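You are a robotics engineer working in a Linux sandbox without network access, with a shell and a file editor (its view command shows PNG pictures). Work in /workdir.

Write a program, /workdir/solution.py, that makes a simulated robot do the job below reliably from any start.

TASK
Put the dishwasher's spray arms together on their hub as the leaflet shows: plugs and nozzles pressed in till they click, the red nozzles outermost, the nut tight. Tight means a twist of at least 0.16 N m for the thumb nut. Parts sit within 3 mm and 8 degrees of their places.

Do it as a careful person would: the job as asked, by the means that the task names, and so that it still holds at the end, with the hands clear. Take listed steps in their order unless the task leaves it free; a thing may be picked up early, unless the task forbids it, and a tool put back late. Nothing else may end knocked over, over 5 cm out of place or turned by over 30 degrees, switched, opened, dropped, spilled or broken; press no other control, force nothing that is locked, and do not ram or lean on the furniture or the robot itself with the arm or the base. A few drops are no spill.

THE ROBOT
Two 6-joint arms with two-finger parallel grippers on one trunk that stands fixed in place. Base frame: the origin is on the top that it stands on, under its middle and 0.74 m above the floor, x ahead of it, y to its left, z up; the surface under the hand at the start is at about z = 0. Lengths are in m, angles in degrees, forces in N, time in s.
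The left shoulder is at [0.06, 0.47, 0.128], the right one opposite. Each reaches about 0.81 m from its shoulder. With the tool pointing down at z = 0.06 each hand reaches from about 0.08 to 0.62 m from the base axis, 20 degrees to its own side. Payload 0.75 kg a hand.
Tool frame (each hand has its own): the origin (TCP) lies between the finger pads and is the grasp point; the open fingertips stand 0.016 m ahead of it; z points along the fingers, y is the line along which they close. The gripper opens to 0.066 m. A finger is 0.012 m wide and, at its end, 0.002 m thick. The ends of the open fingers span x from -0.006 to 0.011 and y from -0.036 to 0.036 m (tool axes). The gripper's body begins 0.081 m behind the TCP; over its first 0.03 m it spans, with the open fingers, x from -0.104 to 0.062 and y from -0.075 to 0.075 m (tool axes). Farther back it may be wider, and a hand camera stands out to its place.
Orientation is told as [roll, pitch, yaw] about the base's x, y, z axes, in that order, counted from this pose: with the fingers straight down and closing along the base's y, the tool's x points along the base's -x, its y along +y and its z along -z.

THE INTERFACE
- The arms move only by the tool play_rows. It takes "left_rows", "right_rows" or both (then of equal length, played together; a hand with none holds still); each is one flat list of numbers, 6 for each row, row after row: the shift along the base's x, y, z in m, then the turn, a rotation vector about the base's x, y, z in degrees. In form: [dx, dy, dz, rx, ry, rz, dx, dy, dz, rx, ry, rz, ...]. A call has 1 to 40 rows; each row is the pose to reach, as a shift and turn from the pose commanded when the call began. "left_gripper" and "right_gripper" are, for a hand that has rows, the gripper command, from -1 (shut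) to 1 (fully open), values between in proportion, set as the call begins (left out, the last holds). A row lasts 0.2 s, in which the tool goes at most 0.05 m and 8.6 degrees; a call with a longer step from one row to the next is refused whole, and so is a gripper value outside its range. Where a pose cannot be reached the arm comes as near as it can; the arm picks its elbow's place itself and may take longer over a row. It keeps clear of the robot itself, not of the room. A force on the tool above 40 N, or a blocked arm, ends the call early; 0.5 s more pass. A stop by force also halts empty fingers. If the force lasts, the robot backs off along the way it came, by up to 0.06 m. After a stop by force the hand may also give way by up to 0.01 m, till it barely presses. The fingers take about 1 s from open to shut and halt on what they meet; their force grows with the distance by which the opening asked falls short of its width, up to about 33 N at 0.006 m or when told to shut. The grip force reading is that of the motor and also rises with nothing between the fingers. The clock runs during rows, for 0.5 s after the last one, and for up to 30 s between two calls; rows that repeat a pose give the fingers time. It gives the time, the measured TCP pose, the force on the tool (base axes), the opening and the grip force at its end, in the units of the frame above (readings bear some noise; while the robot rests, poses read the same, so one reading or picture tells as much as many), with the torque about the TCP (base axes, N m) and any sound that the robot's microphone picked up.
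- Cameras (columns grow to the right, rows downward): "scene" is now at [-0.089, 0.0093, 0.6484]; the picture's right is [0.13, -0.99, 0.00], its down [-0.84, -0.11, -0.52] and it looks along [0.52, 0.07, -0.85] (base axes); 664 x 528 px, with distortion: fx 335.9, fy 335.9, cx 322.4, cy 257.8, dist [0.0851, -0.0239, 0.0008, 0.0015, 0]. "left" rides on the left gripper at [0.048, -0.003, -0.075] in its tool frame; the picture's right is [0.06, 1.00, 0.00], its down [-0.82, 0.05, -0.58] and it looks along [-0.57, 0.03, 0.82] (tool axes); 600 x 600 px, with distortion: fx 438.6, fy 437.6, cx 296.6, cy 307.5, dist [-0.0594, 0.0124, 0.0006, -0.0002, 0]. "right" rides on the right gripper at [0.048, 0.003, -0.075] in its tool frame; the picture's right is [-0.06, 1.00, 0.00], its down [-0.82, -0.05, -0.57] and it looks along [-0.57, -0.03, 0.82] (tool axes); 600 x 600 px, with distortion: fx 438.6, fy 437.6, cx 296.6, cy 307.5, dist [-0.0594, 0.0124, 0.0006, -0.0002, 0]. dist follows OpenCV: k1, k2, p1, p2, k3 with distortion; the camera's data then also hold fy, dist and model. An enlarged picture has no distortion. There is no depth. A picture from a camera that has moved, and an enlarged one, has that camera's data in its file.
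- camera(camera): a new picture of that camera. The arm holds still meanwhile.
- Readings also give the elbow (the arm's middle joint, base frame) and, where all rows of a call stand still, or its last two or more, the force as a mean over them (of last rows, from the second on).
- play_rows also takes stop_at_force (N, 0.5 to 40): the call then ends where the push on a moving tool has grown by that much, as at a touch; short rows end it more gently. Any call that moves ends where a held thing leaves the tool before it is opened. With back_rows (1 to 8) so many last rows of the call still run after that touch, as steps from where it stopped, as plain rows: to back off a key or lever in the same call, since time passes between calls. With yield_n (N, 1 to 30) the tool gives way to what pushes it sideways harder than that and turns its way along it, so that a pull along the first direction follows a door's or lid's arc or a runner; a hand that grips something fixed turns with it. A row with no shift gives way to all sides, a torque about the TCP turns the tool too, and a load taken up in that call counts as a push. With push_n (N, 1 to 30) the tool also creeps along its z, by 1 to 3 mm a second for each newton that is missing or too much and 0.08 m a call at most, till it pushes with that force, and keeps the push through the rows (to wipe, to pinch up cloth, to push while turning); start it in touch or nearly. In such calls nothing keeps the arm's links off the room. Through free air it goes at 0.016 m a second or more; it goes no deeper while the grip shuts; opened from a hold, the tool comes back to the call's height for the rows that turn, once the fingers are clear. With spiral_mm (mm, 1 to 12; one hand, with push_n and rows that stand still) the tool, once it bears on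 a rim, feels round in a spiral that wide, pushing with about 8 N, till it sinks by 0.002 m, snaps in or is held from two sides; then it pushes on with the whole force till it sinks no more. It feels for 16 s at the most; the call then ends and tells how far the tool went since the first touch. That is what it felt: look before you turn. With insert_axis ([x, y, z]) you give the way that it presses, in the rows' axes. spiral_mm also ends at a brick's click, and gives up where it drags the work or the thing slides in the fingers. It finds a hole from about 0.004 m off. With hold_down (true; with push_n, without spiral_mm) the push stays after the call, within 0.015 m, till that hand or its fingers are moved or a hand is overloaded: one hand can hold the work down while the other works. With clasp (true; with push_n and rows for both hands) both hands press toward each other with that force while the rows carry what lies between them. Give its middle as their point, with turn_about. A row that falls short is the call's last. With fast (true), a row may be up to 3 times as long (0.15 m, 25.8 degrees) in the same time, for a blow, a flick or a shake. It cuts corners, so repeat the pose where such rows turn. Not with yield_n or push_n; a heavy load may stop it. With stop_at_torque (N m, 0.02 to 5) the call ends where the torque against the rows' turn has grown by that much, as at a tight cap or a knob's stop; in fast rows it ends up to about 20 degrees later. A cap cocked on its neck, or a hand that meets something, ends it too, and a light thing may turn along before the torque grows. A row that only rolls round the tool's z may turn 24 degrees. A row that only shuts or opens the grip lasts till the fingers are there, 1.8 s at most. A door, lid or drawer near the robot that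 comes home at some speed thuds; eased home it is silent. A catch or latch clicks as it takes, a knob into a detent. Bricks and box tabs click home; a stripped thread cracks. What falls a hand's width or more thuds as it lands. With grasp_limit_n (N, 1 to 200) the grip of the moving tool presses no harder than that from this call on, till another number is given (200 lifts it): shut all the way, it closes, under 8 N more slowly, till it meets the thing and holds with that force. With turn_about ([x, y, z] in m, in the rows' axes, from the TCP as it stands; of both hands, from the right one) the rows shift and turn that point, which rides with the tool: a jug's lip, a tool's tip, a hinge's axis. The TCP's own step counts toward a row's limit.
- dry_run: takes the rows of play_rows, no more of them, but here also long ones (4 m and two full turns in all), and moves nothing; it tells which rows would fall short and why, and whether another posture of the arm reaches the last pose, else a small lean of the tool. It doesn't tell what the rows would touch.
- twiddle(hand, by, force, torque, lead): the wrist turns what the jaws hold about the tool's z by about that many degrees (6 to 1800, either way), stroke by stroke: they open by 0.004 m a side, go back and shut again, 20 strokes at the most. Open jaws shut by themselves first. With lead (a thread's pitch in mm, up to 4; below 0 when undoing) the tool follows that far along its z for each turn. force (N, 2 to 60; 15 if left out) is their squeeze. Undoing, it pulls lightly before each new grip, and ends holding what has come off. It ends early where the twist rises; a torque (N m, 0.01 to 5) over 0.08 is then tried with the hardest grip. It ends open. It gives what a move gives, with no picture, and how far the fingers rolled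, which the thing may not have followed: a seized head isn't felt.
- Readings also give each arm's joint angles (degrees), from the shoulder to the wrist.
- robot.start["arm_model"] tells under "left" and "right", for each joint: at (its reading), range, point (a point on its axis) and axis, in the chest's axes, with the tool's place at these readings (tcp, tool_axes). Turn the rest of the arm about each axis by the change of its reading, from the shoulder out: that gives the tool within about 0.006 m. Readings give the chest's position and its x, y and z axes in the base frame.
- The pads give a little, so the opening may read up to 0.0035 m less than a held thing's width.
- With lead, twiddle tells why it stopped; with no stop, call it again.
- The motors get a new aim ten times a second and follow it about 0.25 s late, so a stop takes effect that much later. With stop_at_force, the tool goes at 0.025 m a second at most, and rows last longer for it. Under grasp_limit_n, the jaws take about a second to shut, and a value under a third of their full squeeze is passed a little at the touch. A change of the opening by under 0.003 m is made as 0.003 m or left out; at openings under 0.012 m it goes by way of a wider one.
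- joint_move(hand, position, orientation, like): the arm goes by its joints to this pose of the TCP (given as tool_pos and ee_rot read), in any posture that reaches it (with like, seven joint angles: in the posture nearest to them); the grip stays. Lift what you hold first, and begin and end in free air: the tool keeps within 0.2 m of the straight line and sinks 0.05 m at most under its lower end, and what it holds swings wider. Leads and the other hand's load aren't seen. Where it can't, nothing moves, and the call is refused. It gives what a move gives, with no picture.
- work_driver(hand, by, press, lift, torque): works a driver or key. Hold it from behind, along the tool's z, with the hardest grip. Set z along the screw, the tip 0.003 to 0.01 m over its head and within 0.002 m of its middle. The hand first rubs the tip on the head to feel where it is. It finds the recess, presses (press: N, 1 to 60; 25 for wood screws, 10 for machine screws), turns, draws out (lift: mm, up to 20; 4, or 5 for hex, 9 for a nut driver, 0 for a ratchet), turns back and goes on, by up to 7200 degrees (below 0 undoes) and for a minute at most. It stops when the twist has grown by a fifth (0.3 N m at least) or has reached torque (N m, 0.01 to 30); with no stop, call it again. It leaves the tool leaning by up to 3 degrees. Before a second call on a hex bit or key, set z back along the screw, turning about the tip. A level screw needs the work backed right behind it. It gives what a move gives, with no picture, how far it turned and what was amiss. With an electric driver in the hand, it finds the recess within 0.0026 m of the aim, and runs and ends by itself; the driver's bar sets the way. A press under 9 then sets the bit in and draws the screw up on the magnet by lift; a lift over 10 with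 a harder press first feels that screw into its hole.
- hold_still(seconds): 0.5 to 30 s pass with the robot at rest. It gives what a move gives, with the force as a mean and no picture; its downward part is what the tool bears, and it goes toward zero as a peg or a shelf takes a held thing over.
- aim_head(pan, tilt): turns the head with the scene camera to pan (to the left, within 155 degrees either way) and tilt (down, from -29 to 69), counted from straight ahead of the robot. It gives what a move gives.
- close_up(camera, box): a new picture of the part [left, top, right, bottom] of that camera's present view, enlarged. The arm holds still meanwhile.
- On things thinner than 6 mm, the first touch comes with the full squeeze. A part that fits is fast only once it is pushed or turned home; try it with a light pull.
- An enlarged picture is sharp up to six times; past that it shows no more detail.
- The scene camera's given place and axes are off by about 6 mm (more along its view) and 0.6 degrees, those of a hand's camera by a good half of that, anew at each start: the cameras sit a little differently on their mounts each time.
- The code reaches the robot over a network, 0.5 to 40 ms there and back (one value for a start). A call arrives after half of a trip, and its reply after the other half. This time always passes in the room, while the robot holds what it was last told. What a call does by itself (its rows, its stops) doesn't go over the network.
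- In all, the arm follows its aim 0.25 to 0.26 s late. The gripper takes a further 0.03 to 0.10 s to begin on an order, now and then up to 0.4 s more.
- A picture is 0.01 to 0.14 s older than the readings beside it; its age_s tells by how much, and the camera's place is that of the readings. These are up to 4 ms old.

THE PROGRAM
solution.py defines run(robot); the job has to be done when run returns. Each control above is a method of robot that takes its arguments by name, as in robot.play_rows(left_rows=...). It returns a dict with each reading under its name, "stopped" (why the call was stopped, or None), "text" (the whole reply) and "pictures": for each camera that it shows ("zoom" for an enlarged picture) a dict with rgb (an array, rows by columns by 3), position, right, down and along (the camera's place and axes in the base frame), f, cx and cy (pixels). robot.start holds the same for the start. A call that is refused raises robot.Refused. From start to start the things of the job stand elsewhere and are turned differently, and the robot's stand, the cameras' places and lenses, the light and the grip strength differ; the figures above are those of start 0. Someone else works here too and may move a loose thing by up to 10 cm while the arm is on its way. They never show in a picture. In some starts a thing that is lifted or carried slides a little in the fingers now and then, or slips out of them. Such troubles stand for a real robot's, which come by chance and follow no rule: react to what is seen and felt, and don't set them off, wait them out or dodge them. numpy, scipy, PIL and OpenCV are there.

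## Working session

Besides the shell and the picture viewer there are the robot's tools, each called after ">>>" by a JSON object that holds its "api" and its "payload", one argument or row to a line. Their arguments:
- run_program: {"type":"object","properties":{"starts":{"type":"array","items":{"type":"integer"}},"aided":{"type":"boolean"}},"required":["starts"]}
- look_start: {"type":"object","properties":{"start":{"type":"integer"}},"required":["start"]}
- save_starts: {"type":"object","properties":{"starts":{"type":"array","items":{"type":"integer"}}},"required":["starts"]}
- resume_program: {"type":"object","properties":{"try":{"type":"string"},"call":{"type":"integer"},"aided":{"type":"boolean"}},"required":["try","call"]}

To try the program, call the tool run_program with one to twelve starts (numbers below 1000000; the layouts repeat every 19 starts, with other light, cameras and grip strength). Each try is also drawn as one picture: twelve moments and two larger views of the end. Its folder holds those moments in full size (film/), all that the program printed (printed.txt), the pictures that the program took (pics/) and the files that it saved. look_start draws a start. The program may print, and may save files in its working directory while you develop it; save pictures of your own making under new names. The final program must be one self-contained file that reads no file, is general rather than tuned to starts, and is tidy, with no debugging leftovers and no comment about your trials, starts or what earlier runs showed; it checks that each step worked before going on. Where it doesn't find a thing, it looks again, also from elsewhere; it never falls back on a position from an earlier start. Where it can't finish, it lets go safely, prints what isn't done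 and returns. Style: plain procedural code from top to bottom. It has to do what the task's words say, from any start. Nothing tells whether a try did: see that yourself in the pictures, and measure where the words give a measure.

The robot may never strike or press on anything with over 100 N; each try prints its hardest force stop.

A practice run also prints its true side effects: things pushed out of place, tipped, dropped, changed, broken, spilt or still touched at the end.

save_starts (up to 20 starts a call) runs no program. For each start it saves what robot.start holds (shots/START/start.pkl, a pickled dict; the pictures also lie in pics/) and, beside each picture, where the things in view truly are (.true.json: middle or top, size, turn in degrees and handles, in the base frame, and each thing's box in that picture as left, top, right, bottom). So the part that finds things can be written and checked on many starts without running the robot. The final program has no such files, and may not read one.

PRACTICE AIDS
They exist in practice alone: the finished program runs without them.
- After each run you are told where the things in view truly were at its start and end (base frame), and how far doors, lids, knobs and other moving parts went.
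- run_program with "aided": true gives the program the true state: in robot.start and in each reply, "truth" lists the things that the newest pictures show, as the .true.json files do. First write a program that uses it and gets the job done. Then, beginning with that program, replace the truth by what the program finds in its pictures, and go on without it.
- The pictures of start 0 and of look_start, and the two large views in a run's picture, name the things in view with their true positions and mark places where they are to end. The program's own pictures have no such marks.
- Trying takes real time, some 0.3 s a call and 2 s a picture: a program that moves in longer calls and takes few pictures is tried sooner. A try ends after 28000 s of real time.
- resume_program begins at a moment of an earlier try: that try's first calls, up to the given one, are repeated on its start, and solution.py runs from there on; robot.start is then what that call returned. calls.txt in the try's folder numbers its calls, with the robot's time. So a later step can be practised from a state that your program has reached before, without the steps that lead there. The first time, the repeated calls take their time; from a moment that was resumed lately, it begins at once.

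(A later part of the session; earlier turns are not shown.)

View /tmp/a.png

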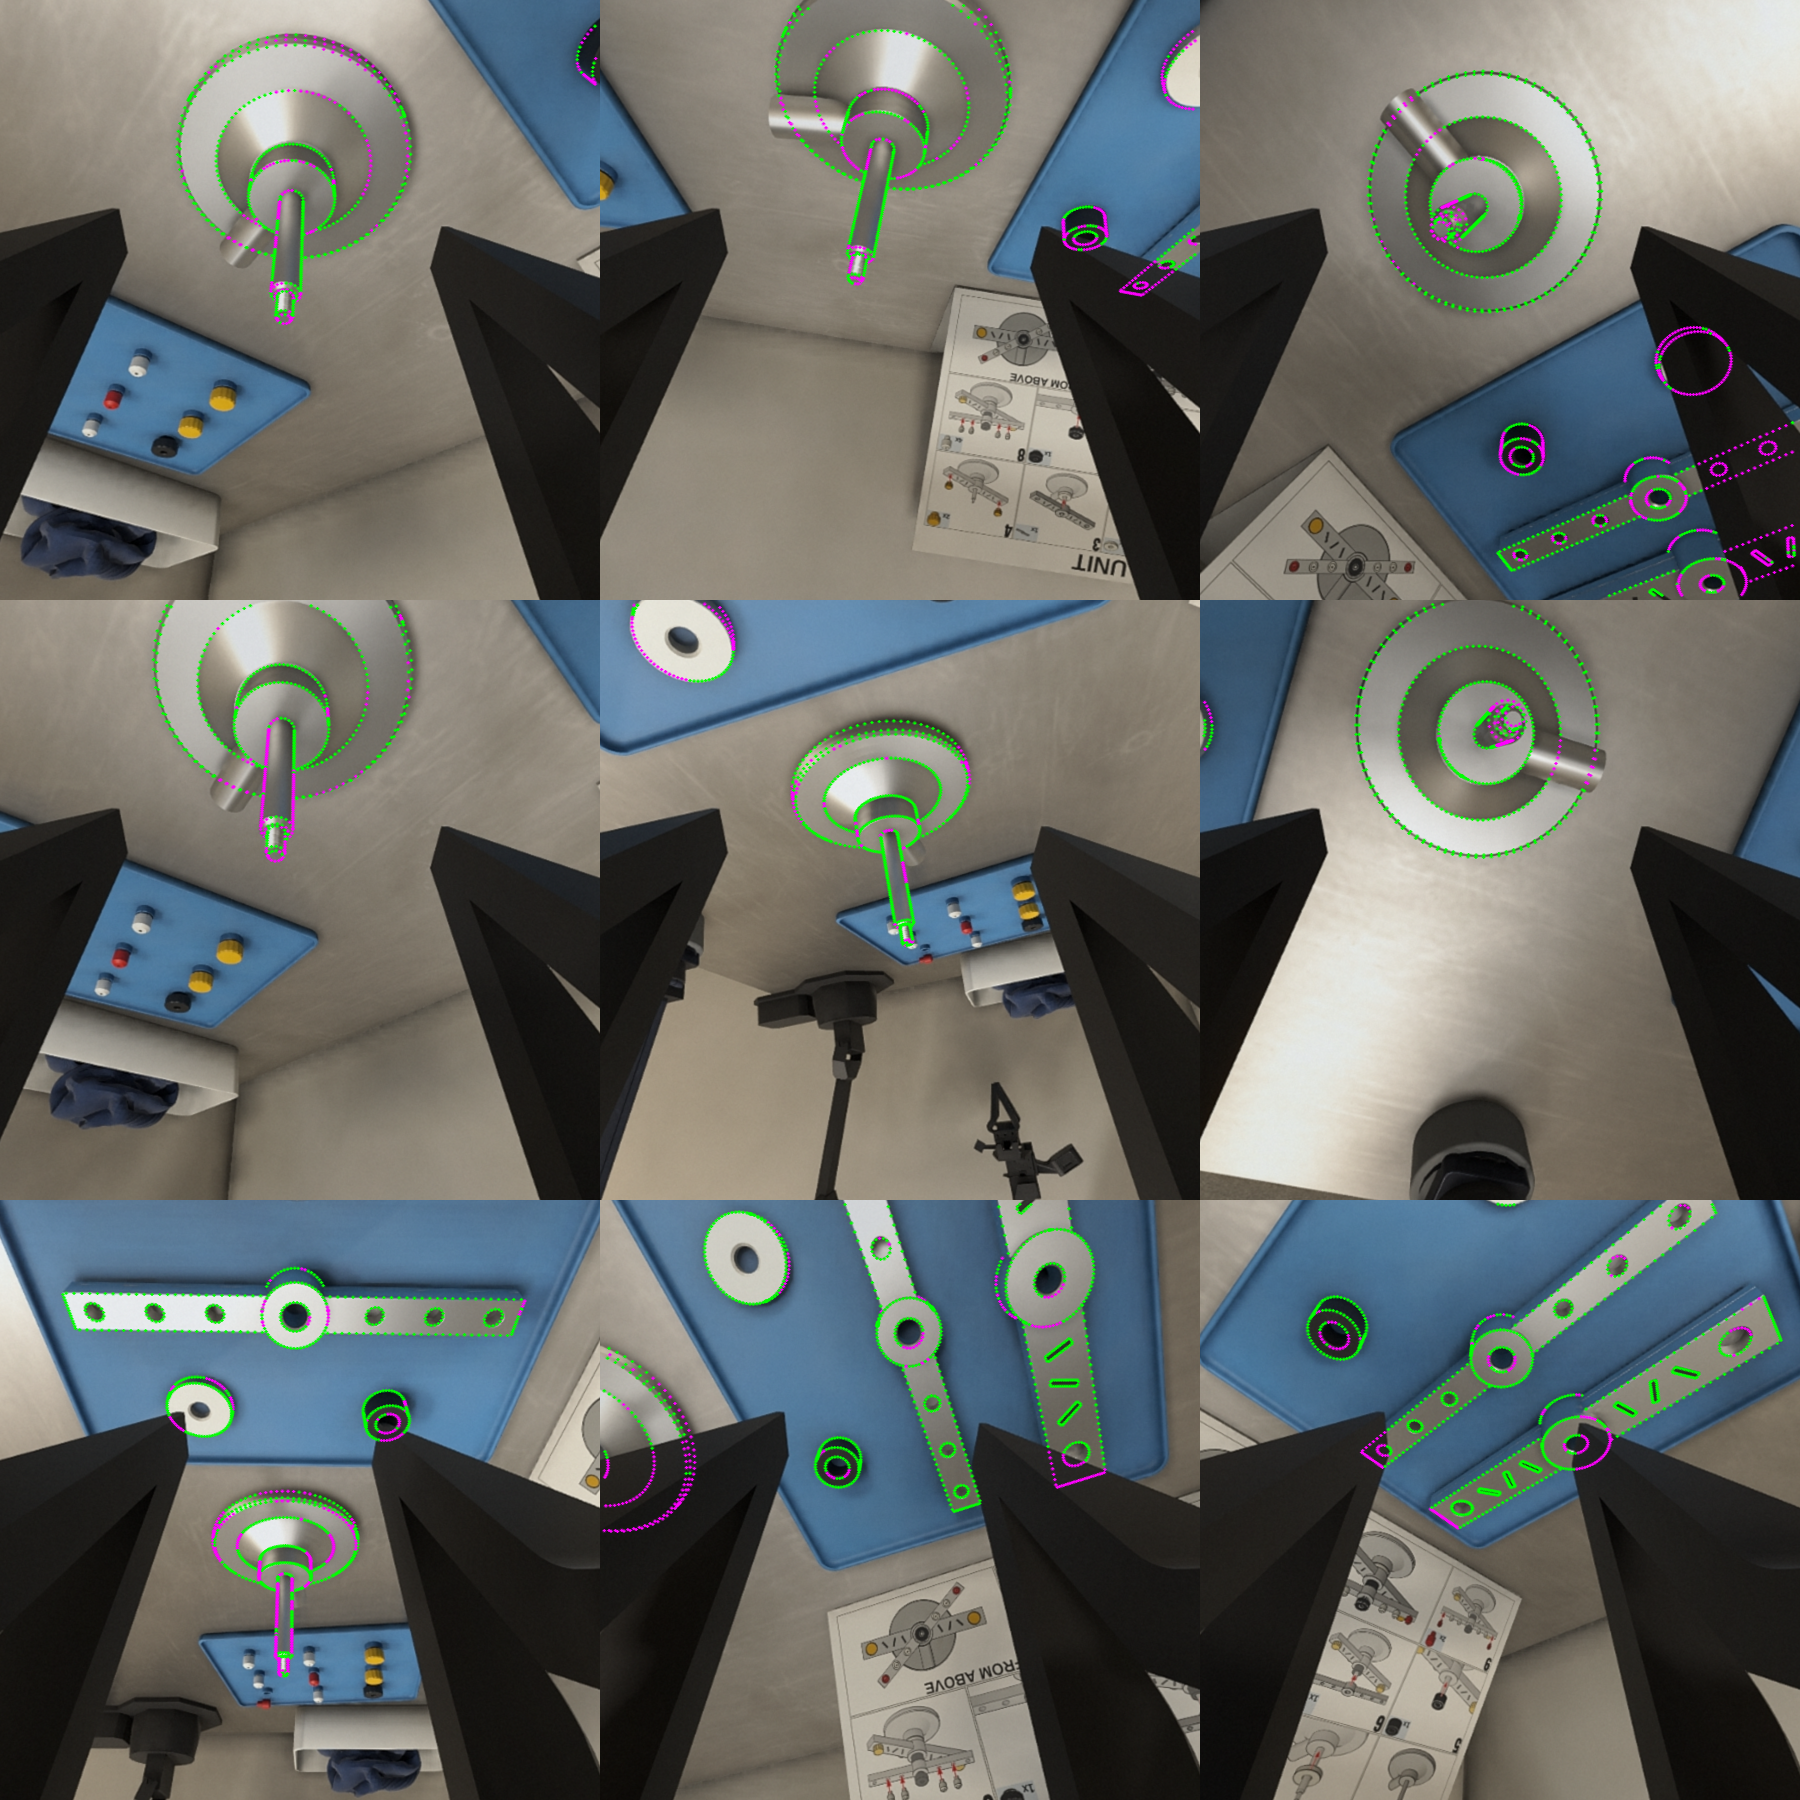

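```bash
cd /workdir/src; wc -l *.py; cat a_base.py b_shapes.py
```

```text
    61 a_base.py
    90 b_shapes.py
   203 c_see.py
   253 d_arm.py
   208 e_look.py
   107 f_plan.py
   159 g_hands.py
   158 h_job.py
    62 lib.py
    10 t1.py
    75 t10.py
    80 t10b.py
    17 t11.py
    19 t12.py
    23 t13.py
    23 t2.py
    14 t3.py
    12 t4.py
    19 t5.py
    20 t6.py
    16 t7.py
    17 t8.py
    13 t9.py
    16 v.py
    32 x_collect.py
    33 x_collect2.py
    48 x_dev.py
    16 x_e1.py
    21 x_e2.py
    16 x_e3.py
    21 x_main.py
  1862 total
"""Put the dishwasher's spray arms together on their hub.

Lengths are in mm, angles in degrees and poses are 4 x 4 matrices in the base frame.
"""
import cv2
import numpy as np
from numpy.linalg import inv, norm
from scipy.optimize import least_squares
from scipy.spatial.transform import Rotation


class Trouble(Exception):
    """A step did not come out as it should."""


job = {}
arms = {}
things = []


# ---------------------------------------------------------------- geometry

def turn(x=0.0, y=0.0, z=0.0):
    return cv2.Rodrigues(np.radians([x, y, z]))[0]


def pose(place=(0, 0, 0), axes=np.eye(3)):
    T = np.eye(4)
    T[:3, :3], T[:3, 3] = axes, place
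    return T


def nudge(change):
    return pose(change[:3], turn(*change[3:]))


def change_of(T):
    """The shift and rotation vector of a pose that is well short of a half turn."""
    axis = (T[[2, 0, 1], [1, 2, 0]] - T[[1, 2, 0], [2, 0, 1]]) / 2
    angle = np.arctan2(norm(axis), (T[0, 0] + T[1, 1] + T[2, 2] - 1) / 2)
    return np.concatenate([T[:3, 3], axis * np.degrees(angle) / max(norm(axis), 1e-12)])


def apply(T, points):
    return np.asarray(points, float) @ T[:3, :3].T + T[:3, 3]


def raised(T, height):
    return pose((0, 0, height)) @ T


def heading(vector):
    return np.degrees(np.arctan2(vector[1], vector[0]))


def wrap(angle, period=360):
    return (angle + period / 2) % period - period / 2


def tilt_of(T):
    return np.degrees(np.arccos(np.clip(T[2, 2], -1, 1)))


# ---------------------------------------------------------------- what the parts look like

def make_shape(profile, rims=(), circles=(), faces=(), boxes=(), **facts):
    """A part that stands on its origin: a turned profile of (radius, height), more circles on
    its axis (rims) or elsewhere, flat outlines (faces) and solid boxes."""
    points, tangents = [], []
    for x, z, radius in [*[(0, z, radius) for radius, z in [*profile, *rims]], *circles]:
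        ring = circle(1, count=int(np.clip(3 * radius, 12, 90)))
        points.append([x, 0, z] + radius * ring)
        tangents.append(np.cross([0, 0, 1], ring))
    for corners in faces:
        for a, b in zip(corners, np.roll(corners, 1, axis=0)):
            along, tangent = along_line(a, b)
            points.append(along)
            tangents.append(tangent)
    cones = [(*a, *b) for a, b in zip(profile, profile[1:]) if b[1] > a[1]]
    radius, height = np.max(profile, axis=0)
    solids = [np.vstack([circle(r0, z0), circle(r1, z1)]) for r0, z0, r1, z1 in cones]
    solids += [np.array(np.meshgrid(*zip(low, high))).reshape(3, -1).T for low, high in boxes]
    return dict(points=np.vstack(points), tangents=np.vstack(tangents), cones=cones, boxes=boxes, solids=solids,
                radius=radius, height=height, step=np.clip(radius / 12, 1.5, 3)) | facts


def circle(radius, z=0, count=16):
    angles = np.linspace(0, 2 * np.pi, count, endpoint=False)
    return np.c_[radius * np.cos(angles), radius * np.sin(angles), np.full(count, z)]


def along_line(a, b):
    length = norm(b - a)
    count = int(np.clip(length / 1.5, 1, 60))
    parts = (np.arange(count)[:, None] + 0.5) / count
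    return a + parts * (b - a), np.tile((b - a) / length, (count, 1))


def rectangle(length, width, x, z, angle=0):
    corners = np.array([[1, 1, 0], [-1, 1, 0], [-1, -1, 0], [1, -1, 0]]) * [length / 2, width / 2, 0]
    return apply(pose((x, 0, z), turn(z=angle)), corners)


def spray_arm(length, width, top, boss, holes, hole_radius, slots=(), **facts):
    return make_shape(
        [(boss[0], 0.4), boss], [(8.7, boss[1])],
        circles=[(side * x, top, hole_radius) for x in holes for side in (1, -1)],
        faces=[rectangle(length, width, 0, top)]
        + [rectangle(4, 18, side * x, top + 0.5, angle) for x, angle in slots for side in (1, -1)],
        boxes=[((-length / 2, -width / 2, 5), (length / 2, width / 2, top))],
        boss=make_shape([(boss[0], 0), boss], [(8.7, boss[1])], colour="steel", grip=boss[1]),
        colour="steel", zone="left", top=top, **facts)


def push_fit(stem, head, rims=(), **facts):
    """A plug or nozzle, and its head alone, which is all that shows while it stands in a hole."""
    return make_shape(stem + head, rims, head=make_shape(head, rims, **facts), stem=head[0][1], zone="right", **facts)


def finger_corners(width, side):
    corners = np.array([[-25.25, 6.5, -50], [-1.7, 0.07, 16.33], [8.36, 0.07, 16.06],
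                        [8.36, 1.6, 16.06], [21.3, 31.4, -50]])
    return (corners + [0, width / 2, 0]) * [1, side, 1]


def finger_shape(width):
    edges = [along_line(c[k], c[k + 1]) for c in (finger_corners(width, 1), finger_corners(width, -1))
             for k in (0, 1, 3)]
    return dict(points=np.vstack([e[0] for e in edges]), tangents=np.vstack([e[1] for e in edges]),
                cones=[], boxes=[], radius=30, grip=0)


NOZZLE = [(3.7, 0), (5.1, 1.5), (5.1, 10.1)], [(8.47, 10.1), (8.47, 21.65), (5.53, 24.9)], [(1.45, 24.9)]
SHAPES = {
    "hub": make_shape([(75, 3), (75, 11.7), (73, 13.6), (49.9, 13.6), (25.65, 29.2), (25.65, 49), (6.96, 49),
                       (6.96, 128.6), (5.05, 130.8), (3.8, 130.8), (3.8, 143), (3, 144.8)],
                      colour="steel", zone="middle", grip=0, seat=49),
    "ring": make_shape([(23.9, 0.45), (23.9, 8.45)], [(7.25, 8.2)], colour="white", zone="left",
                       height=9, grip=5, tips=1.5, reversible=True),
    "wide arm": spray_arm(280, 35.9, 21.8, (24.95, 27.7), [118], 9.15, [(42, 20), (64, -20), (86, 35)],
                          height=28, grip=15, tips=6, weight=0),
    "spacer": make_shape([(15.86, 0.45), (15.86, 19.55)], [(8.68, 19.6)], colour="black", zone="left",
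                         height=20, grip=10, tips=3, reversible=True),
    "narrow arm": spray_arm(270, 21.95, 18.8, (19.87, 21.66), [48, 84, 120], 5.28, height=22, grip=12, tips=4, weight=0),
    "plug": push_fit([(7.6, 0), (9, 1.5), (9, 10.9)], [(13.72, 10.9), (13.72, 22.26), (12.65, 23.9)],
                     colour="yellow", grip=17, tips=13),
    "nut": make_shape([(11, 0), (11, 6.95), (16.65, 6.95), (16.65, 18)], [(4.3, 18)], colour="black", zone="right",
                      height=19, grip=12, tips=6.5),
    "white nozzle": push_fit(*NOZZLE, colour="white", grip=16.5, tips=12.5),
    "red nozzle": push_fit(*NOZZLE, colour="red", grip=16.5, tips=12.5),
}
```

```bash
cd /workdir/src; cat c_see.py d_arm.py
```

```text
# ---------------------------------------------------------------- finding shapes in pictures

def make_view(picture, T):
    """An undistorted picture with its camera's pose, a mask of its usable part and what stands in the way."""
    rgb = np.ascontiguousarray(picture["rgb"])
    f = np.array([picture["f"], picture.get("fy", picture["f"])])
    centre = np.array([picture["cx"], picture["cy"]])
    if picture.get("dist") is not None:
        lens = np.array([[f[0], 0, centre[0]], [0, f[1], centre[1]], [0, 0, 1]])
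        maps = cv2.initUndistortRectifyMap(lens, np.array(picture["dist"]), None, lens, rgb.shape[1::-1], cv2.CV_32FC1)
        rgb = cv2.remap(rgb, *maps, cv2.INTER_CUBIC, borderMode=cv2.BORDER_REPLICATE)
    free = np.zeros(rgb.shape[:2], np.uint8)
    free[4:-4, 4:-4] = 1
    return dict(rgb=rgb, f=f, centre=centre, T=T, free=free, others=[], maps={},
                soft=cv2.GaussianBlur(16 * np.sqrt(rgb.astype(np.float32) + 8), (0, 0), 0.8))


def covered(view, solids):
    """The view without what these convex clouds of points hide."""
    free = view["free"].copy()
    for points in solids:
        hull = cv2.convexHull(np.clip(project(view, points), -5000, 5000).astype(np.int32))
        cv2.fillConvexPoly(free, hull, 0)
        cv2.polylines(free, [hull], True, 0, int(view["f"][0] / 80))
    return dict(view, free=free)


def project(view, points):
    local = (points - view["T"][:3, 3]) @ view["T"][:3, :3]
    return local[..., :2] / np.maximum(local[..., 2:], 1) * view["f"] + view["centre"]


def sample(image, pixels):
    """An image's values at these pixels; those outside take the nearest border's."""
    at = np.clip(pixels + 0.5, 0, np.array(image.shape[1::-1]) - 1).astype(int)
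    return image[at[..., 1], at[..., 0]]


def hidden_by(shape, points, eye, margin=-0.15):
    """Which of its own points a shape hides from the eye."""
    ray = eye - points
    ray[np.abs(ray) < 1e-6] = 1e-6
    hidden = np.zeros(len(points), bool)
    for r0, z0, r1, z1 in shape["cones"]:
        ends = (np.array([[z0 - margin], [z1 + margin]]) - points[:, 2]) / ray[:, 2]
        first, last = np.maximum(ends.min(0), 0), np.minimum(ends.max(0), 1)
        slope = (r1 - r0) / (z1 - z0)
        radius = r0 + margin * np.hypot(1, slope) + slope * (points[:, 2] - z0)
        a = (ray[:, :2] ** 2).sum(1) - (slope * ray[:, 2]) ** 2
        b = (points[:, :2] * ray[:, :2]).sum(1) - radius * slope * ray[:, 2]
        c = (points[:, :2] ** 2).sum(1) - radius ** 2
        t = np.array([first, last, np.clip(-b / np.maximum(a, 1e-9), first, last)])
        hidden |= (first < last) & ((a * t * t + 2 * b * t + c).min(0) < 0)
    for low, high in shape["boxes"]:
        ends = (np.array([[low], [high]]) + [[[-margin]], [[margin]]] - points) / ray
        hidden |= np.maximum(ends.min(0).max(1), 0) < np.minimum(ends.max(0).min(1), 1)
    return hidden


def outline(view, shape, T):
    """The shape's visible edge points, with their pixels and the edges' normals in the picture."""
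    eye = apply(inv(T), view["T"][:3, 3])
    edges = [(shape["points"], shape["tangents"])]
    for r0, z0, r1, z1 in shape["cones"]:
        cosine = (r0 + (r1 - r0) / (z1 - z0) * (eye[2] - z0)) / max(norm(eye[:2]), 1e-6)
        for side in (1, -1) if abs(cosine) < 0.98 else ():
            out = turn(z=heading(eye) + side * np.degrees(np.arccos(cosine)))[:, 0]
            edges.append(along_line(r0 * out + [0, 0, z0], r1 * out + [0, 0, z1]))
    points, tangents = map(np.vstack, zip(*edges))
    seen = ~hidden_by(shape, points, eye)
    for other, place in view["others"]:
        seen &= ~hidden_by(other, apply(inv(place) @ T, points), apply(inv(place) @ T, eye))
    points, tangents = points[seen], tangents[seen]
    pixels = project(view, apply(T, points))
    along = project(view, apply(T, points + 0.1 * tangents)) - pixels
    normals = along[:, ::-1] * [1, -1] / np.maximum(norm(along, axis=1, keepdims=True), 1e-9)
    return points, pixels, normals


def edges_across(view, pixels, normals, reach):
    """Offsets and strengths of the picture's edges on a line across each outline point."""
    steps = np.arange(-reach - 2, reach + 3, dtype=np.float32)
    lines = pixels[:, None] + steps[:, None] * normals[:, None]
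    sideways = (normals[:, ::-1] * [1, -1])[:, None]
    profile = sum(cv2.remap(view["soft"], (lines + k * sideways).astype(np.float32), None, cv2.INTER_LINEAR,
                            borderMode=cv2.BORDER_REPLICATE) for k in (-1.5, 0, 1.5)) / 3
    slope = norm(profile[:, 2:] - profile[:, :-2], axis=2) / 2
    before, here, after = slope[:, :-2], slope[:, 1:-1], slope[:, 2:]
    offsets = steps[2:-2] + np.clip((before - after) / np.minimum(2 * (before - 2 * here + after), -1e-6), -0.5, 0.5)
    peaks = (here >= before) & (here > after) & (here > 2)
    return offsets, np.where(peaks, np.minimum(here / 25, 1) ** 0.7, 0)


def fit(view, shape, guess, spread, reaches=(8, 5, 3, 2)):
    """Pull a guessed pose onto the picture's edges. spread tells how far off it may be, along and
    about its own axes. Gives the pose, the share of its edges that were found, and their weight."""
    pivot = pose((0, 0, shape["grip"]))
    T, trust = guess, 1 / np.square(spread)
    for reach in reaches:
        points, pixels, normals = outline(view, shape, T)
        free = sample(view["free"], pixels) > 0
        if free.sum() < 12:
            return dict(T=guess, share=0.0, count=0)
        points, pixels, normals = points[free], pixels[free], normals[free]
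        offsets, strengths = edges_across(view, pixels, normals, reach)
        local = inv(view["T"]) @ T
        depth = apply(local, points)[:, 2:]
        pull = np.c_[normals * view["f"], -(normals * (pixels - view["centre"])).sum(1)] / depth @ local[:3, :3]
        J = np.c_[pull, np.radians(np.cross(points - pivot[:3, 3], pull))]
        back = change_of(inv(T @ pivot) @ guess @ pivot)
        step, rows = np.zeros(6), np.arange(len(J))
        for width in np.maximum(reach / 2 * 0.85 ** np.arange(6), 0.7):
            votes = strengths * np.exp(-0.5 * ((offsets - (J @ step)[:, None]) / width) ** 2)
            best = votes.argmax(1)
            weighted = J.T * votes[rows, best] / width ** 2
            step = np.linalg.solve(weighted @ J + np.diag(trust), weighted @ offsets[rows, best] + trust * back)
        T = T @ pivot @ nudge(step) @ inv(pivot)
    found = (strengths[rows, best] > 0) & (np.abs(offsets[rows, best] - J @ step) < 1.2)
    return dict(T=T, share=found.mean(), count=found.sum(), weight=weighted @ J)


def edge_maps(view, shrink):
    """For eight directions, how much each pixel looks like an edge that faces that way."""
    if shrink not in view["maps"]:
        small = cv2.resize(view["soft"], None, fx=1 / shrink, fy=1 / shrink, interpolation=cv2.INTER_AREA)
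        gx, gy = (cv2.Sobel(small, cv2.CV_32F, k, 1 - k) / 8 for k in (1, 0))
        xx, xy, yy = (cv2.transform(g, np.ones((1, 3))) for g in (gx * gx, gx * gy, gy * gy))
        strength = (xx + yy) / (xx + yy + 25)
        size = np.hypot(xx - yy, 2 * xy) + 1e-6
        maps = []
        for angle in np.arange(8, dtype=np.float32) * np.pi / 4:
            facing = 0.5 + ((xx - yy) * np.cos(angle) + 2 * xy * np.sin(angle)) / (2 * size)
            maps.append(cv2.GaussianBlur(strength * (facing * facing * facing - 0.3), (0, 0), 0.8))
        view["maps"][shrink] = np.array(maps)
    return view["maps"][shrink]


def colour_mask(view, colour):
    if colour not in view["maps"]:
        r, g, b = cv2.split(cv2.blur(view["rgb"], (3, 3)).astype(np.float32) + 4)
        blue = (b > 1.3 * r) & (g > 1.1 * r)
        bright = np.maximum(r, b)
        yellow = (g > 1.5 * b) & (g > 0.55 * r)
        red = (r > 1.7 * g) & (r > 1.7 * b) & ~yellow
        plain = ~(yellow | red | (b > 1.45 * r))
        view["maps"].update(blue=blue, tray=blue & (g > 0.55 * np.percentile(g[blue], 75) if blue.any() else blue), yellow=yellow, red=red, black=(bright < 95) & ~red & (b - r < 38),
                            white=plain & (bright > 110), steel=plain)
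    return view["maps"][colour]


def colour_share(view, shape, T, shifts):
    """How much of the shape's body has its colour or is out of sight, for each of these shifts of its pose."""
    body = circle(0.65 * shape["radius"], shape["grip"], 8)
    allowed = colour_mask(view, shape["colour"]) | (view["free"] == 0)
    return sample(allowed, project(view, apply(T, body) + shifts[:, None])).mean(1)


def edge_scores(view, shape, T, shifts):
    """How well the shape's edges meet the picture's, for each of these shifts of its pose."""
    middle = pose(shifts.mean(0)) @ T
    points, _, normals = outline(view, shape, middle)
    if len(points) < 12:
        return np.zeros(len(shifts))
    every = slice(None, None, len(points) // 150 + 1)
    shrink = max(1, round(shape["step"] * view["f"][0] / norm((middle - view["T"])[:3, 3]) / 1.5))
    maps = edge_maps(view, shrink)
    pixels = project(view, apply(T, points[every]) + shifts[:, None])
    at = np.clip((pixels + 0.5) / shrink, 0, np.array(maps.shape[:0:-1]) - 1).astype(int)
    facing = np.round(heading(normals[every].T) / 22.5).astype(int) % 8
    free = sample(view["free"], pixels)
    return (maps[facing, at[..., 1], at[..., 0]] * free).mean(1) / np.maximum(free.mean(1), 0.6)


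def grid(low, high, step):
    x, y = np.meshgrid(*[np.arange(a, b + step, step) for a, b in zip(low, high)])
    return np.c_[x.ravel(), y.ravel(), np.zeros(x.size)]


def search(view, shape, rests, places, count=1):
    """The likeliest poses, well apart, of a shape that lies in one of these ways at one of these places."""
    hits = []
    for number, T in enumerate(rests):
        if number == 0 or abs(T[2, 2] - rests[number - 1][2, 2]) > 0.1:
            shifts = places[colour_share(view, shape, T, places) > 0.45]
            corners = apply(T, shape["points"][::len(shape["points"]) // 20])
            shifts = shifts[sample(view["free"], project(view, corners + shifts[:, None])).mean(1) > 0.15]
            tiles = (shifts - places.min(0)) // (0.25 * view["T"][2, 3]) @ [1, 1000, 0]
        for key in np.unique(tiles):
            some = shifts[tiles == key]
            scores = edge_scores(view, shape, T, some)
            hits += [(scores[k], pose(some[k]) @ T) for k in peaks(scores, some, shape, count)]
    middles = np.array([apply(T, [0, 0, shape["grip"]]) for _, T in hits])
    return [hits[k] for k in peaks(np.array([score for score, _ in hits]), middles, shape, count)]


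def peaks(scores, places, shape, count):
    scores, best = scores.copy(), []
    while len(best) < count and len(scores) and scores.max() > 0.02:
        best.append(scores.argmax())
        scores[norm(places - places[best[-1]], axis=1) < 1.8 * shape["radius"]] = 0
    return best


# ---------------------------------------------------------------- the arms

DOWN = np.diag([-1.0, 1.0, -1.0])
TIP = np.array([3.3, 0.0, 16.2])
JOINTS = [0, 1, 3, 4, 5, 6]
FRICTION = np.array([0.18, 0.52, 0.45, 0.2, 0.22, 0.25])
STIFFNESS = np.array([43.0, 265.0, 227.0, 10.0, 37.0, 10.0])
TOO_SMALL = np.array([0.25, 0.15, 0.25, 0, 0, 0.5])
TRAVEL_HEIGHT = 185
FULL_OPENING = 66


def read_pose(reply, name):
    axes = Rotation.from_euler("xyz", reply[name + "_ee_rot"], degrees=True).as_matrix()
    return pose(1000 * np.array(reply[name + "_tool_pos"]), axes @ DOWN)


def camera_pose(picture):
    axes = np.stack([picture["right"], picture["down"], picture["along"]], 1)
    return pose(1000 * np.array(picture["position"]), Rotation.from_matrix(axes).as_matrix())


def set_up_arm(name, start):
    """An arm's 'error' holds its joint offsets, its base's shift and its camera's misfit."""
    model = start["arm_model"][name]
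    shoulder, elbow, wrist = 1000 * np.array(model["point"])[[1, 3, 5]]
    upper = elbow - shoulder
    outward = turn(z=heading(wrist - shoulder))[:, 0]
    return dict(
        name=name, shoulder=shoulder + 1000 * np.array(start["chest position"]),
        links=(norm(upper), norm(wrist - elbow), norm(1000 * np.array(model["tcp"]) - wrist)),
        rise=heading([upper @ outward, upper[2]]) + model["at"][1],
        range=np.array(model["range"])[JOINTS], error=np.zeros(15), aim=None, held=None,
        slack=np.c_[np.zeros(6), FRICTION], slack_doubt=np.tile(np.diag([0.15, 0.13]) ** 2, (6, 1, 1)),
        mount=inv(read_pose(start, name)) @ camera_pose(start["pictures"][name]))


def take_readings(reply):
    for name, arm in arms.items():
        arm["q"] = inverse(arm, read_pose(reply, name))
        arm["width"], arm["angles"] = 1000 * reply[name + "_width"], list(reply[name + "_joint angles"])
    return reply


def order(arm, control, **arguments):
    """Call a control that moves this arm. After a stop, its commanded pose is no longer known."""
    try:
        reply = take_readings(getattr(job["robot"], control)(**arguments))
    except job["robot"].Refused as refusal:
        raise Trouble(f"a move of the {arm['name']} arm was refused: {refusal}")
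    if reply["stopped"]:
        arm["aim"] = None
        raise Trouble(f"the {arm['name']} arm was stopped: {reply['stopped']}")
    return reply


def forward(arm, q):
    upper, fore, hand = arm["links"]
    base = turn(z=-q[0])
    elbow = base @ turn(y=q[1] + q[2] - 90)
    axes = elbow @ turn(x=-q[3]) @ turn(y=q[4]) @ turn(x=-q[5]) @ turn(y=90)
    place = upper * (base @ turn(y=q[1] - arm["rise"]))[:, 0] + fore * elbow[:, 0]
    return pose(arm["shoulder"] + place + hand * axes[:, 2], axes)


def inverse(arm, T):
    upper, fore, hand = arm["links"]
    wrist = T[:3, 3] - hand * T[:3, 2] - arm["shoulder"]
    span = min(norm(wrist), upper + fore - 0.01)
    corners = np.array([upper ** 2 - fore ** 2 + span ** 2, span ** 2 - upper ** 2 - fore ** 2])
    lift, bend = np.degrees(np.arccos(np.clip(corners / (2 * upper * np.array([span, fore])), -1, 1)))
    slope = heading([norm(wrist[:2]), wrist[2]]) + lift
    q = np.array([-heading(wrist), arm["rise"] - slope, bend + 90 - arm["rise"], 0, 0, 0])
    M = turn(y=90 - q[1] - q[2]) @ turn(z=q[0]) @ T[:3, :3] @ turn(y=-90)
    q[3:] = heading([-M[2, 0], -M[1, 0]]), tilt_of(M[::-1, ::-1]), heading([M[0, 2], -M[0, 1]])
    if abs(q[3]) > 90:
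        q[3:] = wrap(q[3] + 180), -q[4], wrap(q[5] + 180)
    return q


def tool_at(arm, q=None):
    """Where the tool truly is when the joints read q."""
    q = arm["q"] if q is None else q
    return pose(arm["error"][6:9]) @ forward(arm, q + arm["error"][:6])


def camera_at(arm, q):
    return tool_at(arm, q) @ arm["mount"] @ nudge(arm["error"][9:])


def joints_for(arm, T):
    return inverse(arm, pose(-arm["error"][6:9]) @ T) - arm["error"][:6]


def reachable(arm, T, least_bend=45):
    """Inside the joints' ranges, off the wrist's dead point and with the elbow kept from the side walls."""
    q = joints_for(arm, T)
    inside = (q > arm["range"][:, 0] + 6) & (q < arm["range"][:, 1] - 6)
    elbow_out = 300 * np.sin(np.radians(-q[1])) * np.sin(np.radians(q[0])) * np.sign(arm["shoulder"][1])
    return bool(inside.all() and abs(q[0]) < 105 and least_bend < q[2] < 160 and abs(q[3]) < 80 and q[4] > 15
                and elbow_out < 55)


def jacobian(arm, q, point):
    """Shift of a point of the tool, and the tool's turn, for a degree of each joint."""
    T = tool_at(arm, q)
    columns = []
    for step in 0.01 * np.eye(6):
        moved = tool_at(arm, q + step)
        columns.append(np.r_[apply(moved, point) - apply(T, point), change_of(moved @ inv(T))[3:]])
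    return 100 * np.array(columns).T


def sag(arm, q):
    """How far the arm's own weight pulls each joint past its command."""
    upper, fore = np.cos(np.radians([arm["rise"] - q[1], q[1] + q[2] - 90]))
    sideways = np.sin(np.radians(q[3])) * np.sin(np.radians(q[4])) * fore
    return np.array([0, 0.65 * upper + 0.54 * fore, 0.06 * upper + 0.5 * fore, -0.73 * sideways, 0, 0])


def learn_slack(arm, offset, side):
    """Update each joint's bias and friction from where it came to rest beside its command."""
    for joint in np.flatnonzero(side):
        doubt, ways = arm["slack_doubt"][joint], np.array([1, -side[joint]])
        gain = doubt @ ways / (ways @ doubt @ ways + 0.2 ** 2)
        arm["slack"][joint] += gain * np.clip(offset[joint] - ways @ arm["slack"][joint], -0.5, 0.5)
        doubt -= np.outer(gain, ways @ doubt)
    arm["slack"][:, 1] = np.clip(arm["slack"][:, 1], 0.3 * FRICTION, 2 * FRICTION)


def drive(arm, path, opening=None, push=None, touching=False, **options):
    """Play joint angles, a row each, making up for sag, friction and a push (N, one a row)."""
    name, start = arm["name"], arm["q"]
    steps = np.diff(np.vstack([start, path]), axis=0)
    travelled = np.abs(path[-1] - start).max()
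    arm["slack"][:, 0] *= np.exp(-travelled / 40)
    arm["slack_doubt"] += np.diag([min(0.02 + 0.003 * travelled, 0.12), 0.005]) ** 2
    bias, friction = arm["slack"].T
    load = [0, 0, arm["held"]["shape"].get("weight", 0) if arm["held"] else 0]
    commands, side = [], np.zeros(6)
    for q, step, force in zip(path, steps, np.zeros((len(path), 3)) if push is None else push):
        side = np.where(np.abs(step) > 0.002, np.sign(step), side) * (np.abs(steps).sum(0) > 0.04)
        give = 3.283 * (force + load) @ jacobian(arm, q, TIP)[:3] / STIFFNESS - sag(arm, q)
        commands.append(q + give - bias + friction * side)
    last = commands[-1]
    if not touching:
        commands += [last, last, last - friction * side]
    if opening is not None:
        options[name + "_gripper"] = gripper_command(opening)
    aims = within_row_limits(arm["aim"], [forward(arm, q) for q in commands])
    for first in range(0, len(aims), 40):
        rows = [np.r_[(T - arm["aim"])[:3, 3] / 1000, change_of(T @ inv(arm["aim"]))[3:]]
                for T in aims[first:first + 40]]
        reply = order(arm, "play_rows", **{name + "_rows": np.ravel(rows).tolist()}, **options)
        arm["aim"] = aims[first:first + 40][-1]
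    if not touching:
        if np.abs(arm["q"] - path[-1]).max() > 3.5:
            arm["aim"] = None
            raise Trouble(f"the {name} arm did not get to where it was sent")
        learn_slack(arm, arm["q"] - last + give, side)
    return reply


def gripper_command(opening):
    return float(np.clip(2 * opening / FULL_OPENING - 1, -1, 1))


def set_fingers(arm, opening):
    order(arm, "play_rows", **{arm["name"] + "_rows": [0] * 6, arm["name"] + "_gripper": gripper_command(opening)})


def take_command(arm):
    """Rows count from the commanded pose, which is not read out: a short move by the joints sets it."""
    aim = forward(arm, joints_for(arm, raised(tool_at(arm), 15)))
    angles = Rotation.from_matrix(aim[:3, :3] @ DOWN).as_euler("xyz", degrees=True)
    order(arm, "joint_move", hand=arm["name"], position=(aim[:3, 3] / 1000).tolist(), orientation=angles.tolist(),
          like=arm["angles"])
    arm["aim"] = aim


def within_row_limits(start, aims):
    rows = []
    for T in aims:
        change = change_of(inv(start) @ T)
        count = int(max(norm(change[:3]) / 49, norm(change[3:]) / 8.4)) + 1
        rows += [start @ nudge(change * k / count) for k in range(1, count + 1)]
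        start = T
    return rows


def round_shoulder(arm, T):
    """A pose as bearing, distance and height from the shoulder, and three turns of the tool."""
    offset = T[:3, 3] - arm["shoulder"]
    axes = Rotation.from_matrix(turn(z=-heading(offset)) @ T[:3, :3] @ DOWN)
    return np.r_[heading(offset), norm(offset[:2]), offset[2], axes.as_euler("XYZ", degrees=True)]


def from_shoulder(arm, numbers):
    bearing = turn(z=numbers[0])
    axes = bearing @ Rotation.from_euler("XYZ", numbers[3:], degrees=True).as_matrix() @ DOWN
    return pose(arm["shoulder"] + bearing @ [numbers[1], 0, numbers[2]], axes)


def between(arm, start, goal, stride):
    """Poses that lead round the shoulder from start to goal and ease in at the end."""
    a, b = round_shoulder(arm, start), round_shoulder(arm, goal)
    length = norm([np.radians(b[0] - a[0]) * max(a[1], b[1]), *(b - a)[1:3]])
    angle = norm(b[3:] - a[3:] + [0, 0, b[0] - a[0]])
    strides = max(length / stride, angle / 7.5)
    weights = [0.5] + [1] * int(np.ceil(strides - 1.15)) + [0.5, 0.15] if length > 3 or angle > 3 else [1, 0.3]
    return [from_shoulder(arm, a + (b - a) * part) for part in np.cumsum(weights) / sum(weights)]


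def spare_small_moves(arm, goal, point):
    """The pose near goal that brings the point there without tiny moves of the sticky joints."""
    q = joints_for(arm, goal)
    free = np.abs(q - arm["q"]) >= TOO_SMALL
    weights = np.array([1, 1, 0.4, 0.6, 0.6, 0.3])
    J = jacobian(arm, q, point) * weights[:, None]
    change = np.where(free, 0, arm["q"] - q)
    change[free] = np.linalg.lstsq(J[:, free], -J @ change, rcond=None)[0]
    return tool_at(arm, q + change)


def move(arm, *goals, stride=42, point=TIP, **options):
    """Move the tool through these poses."""
    start, poses = tool_at(arm), []
    for goal in (*goals[:-1], spare_small_moves(arm, goals[-1], point)):
        poses += between(arm, start, goal, stride)
        start = goal
    return drive(arm, [joints_for(arm, T) for T in poses], **options)


def travel(arm, goal, height=TRAVEL_HEIGHT, **options):
    """Go up, across at a height that clears the work, and down to the goal."""
    start = tool_at(arm)
    corners = [raised(T, height - apply(T, TIP)[2]) for T in (start, goal) if apply(T, TIP)[2] < height - 5]
    return move(arm, *corners, goal, **options)


def tool_pose(tip, yaw, lean=0.0):
    """The fingertips at tip, closing level across the heading yaw and leaning toward it."""
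    return pose(tip, turn(z=yaw) @ turn(y=-lean) @ DOWN) @ pose(-TIP)


def bearing_of(arm, place):
    return heading(np.asarray(place)[:2] - arm["shoulder"][:2])


def park(arm):
    travel(arm, tool_pose([*(arm["shoulder"][:2] + [270, 0]), 240], 0), opening=None if arm["held"] else FULL_OPENING)
```

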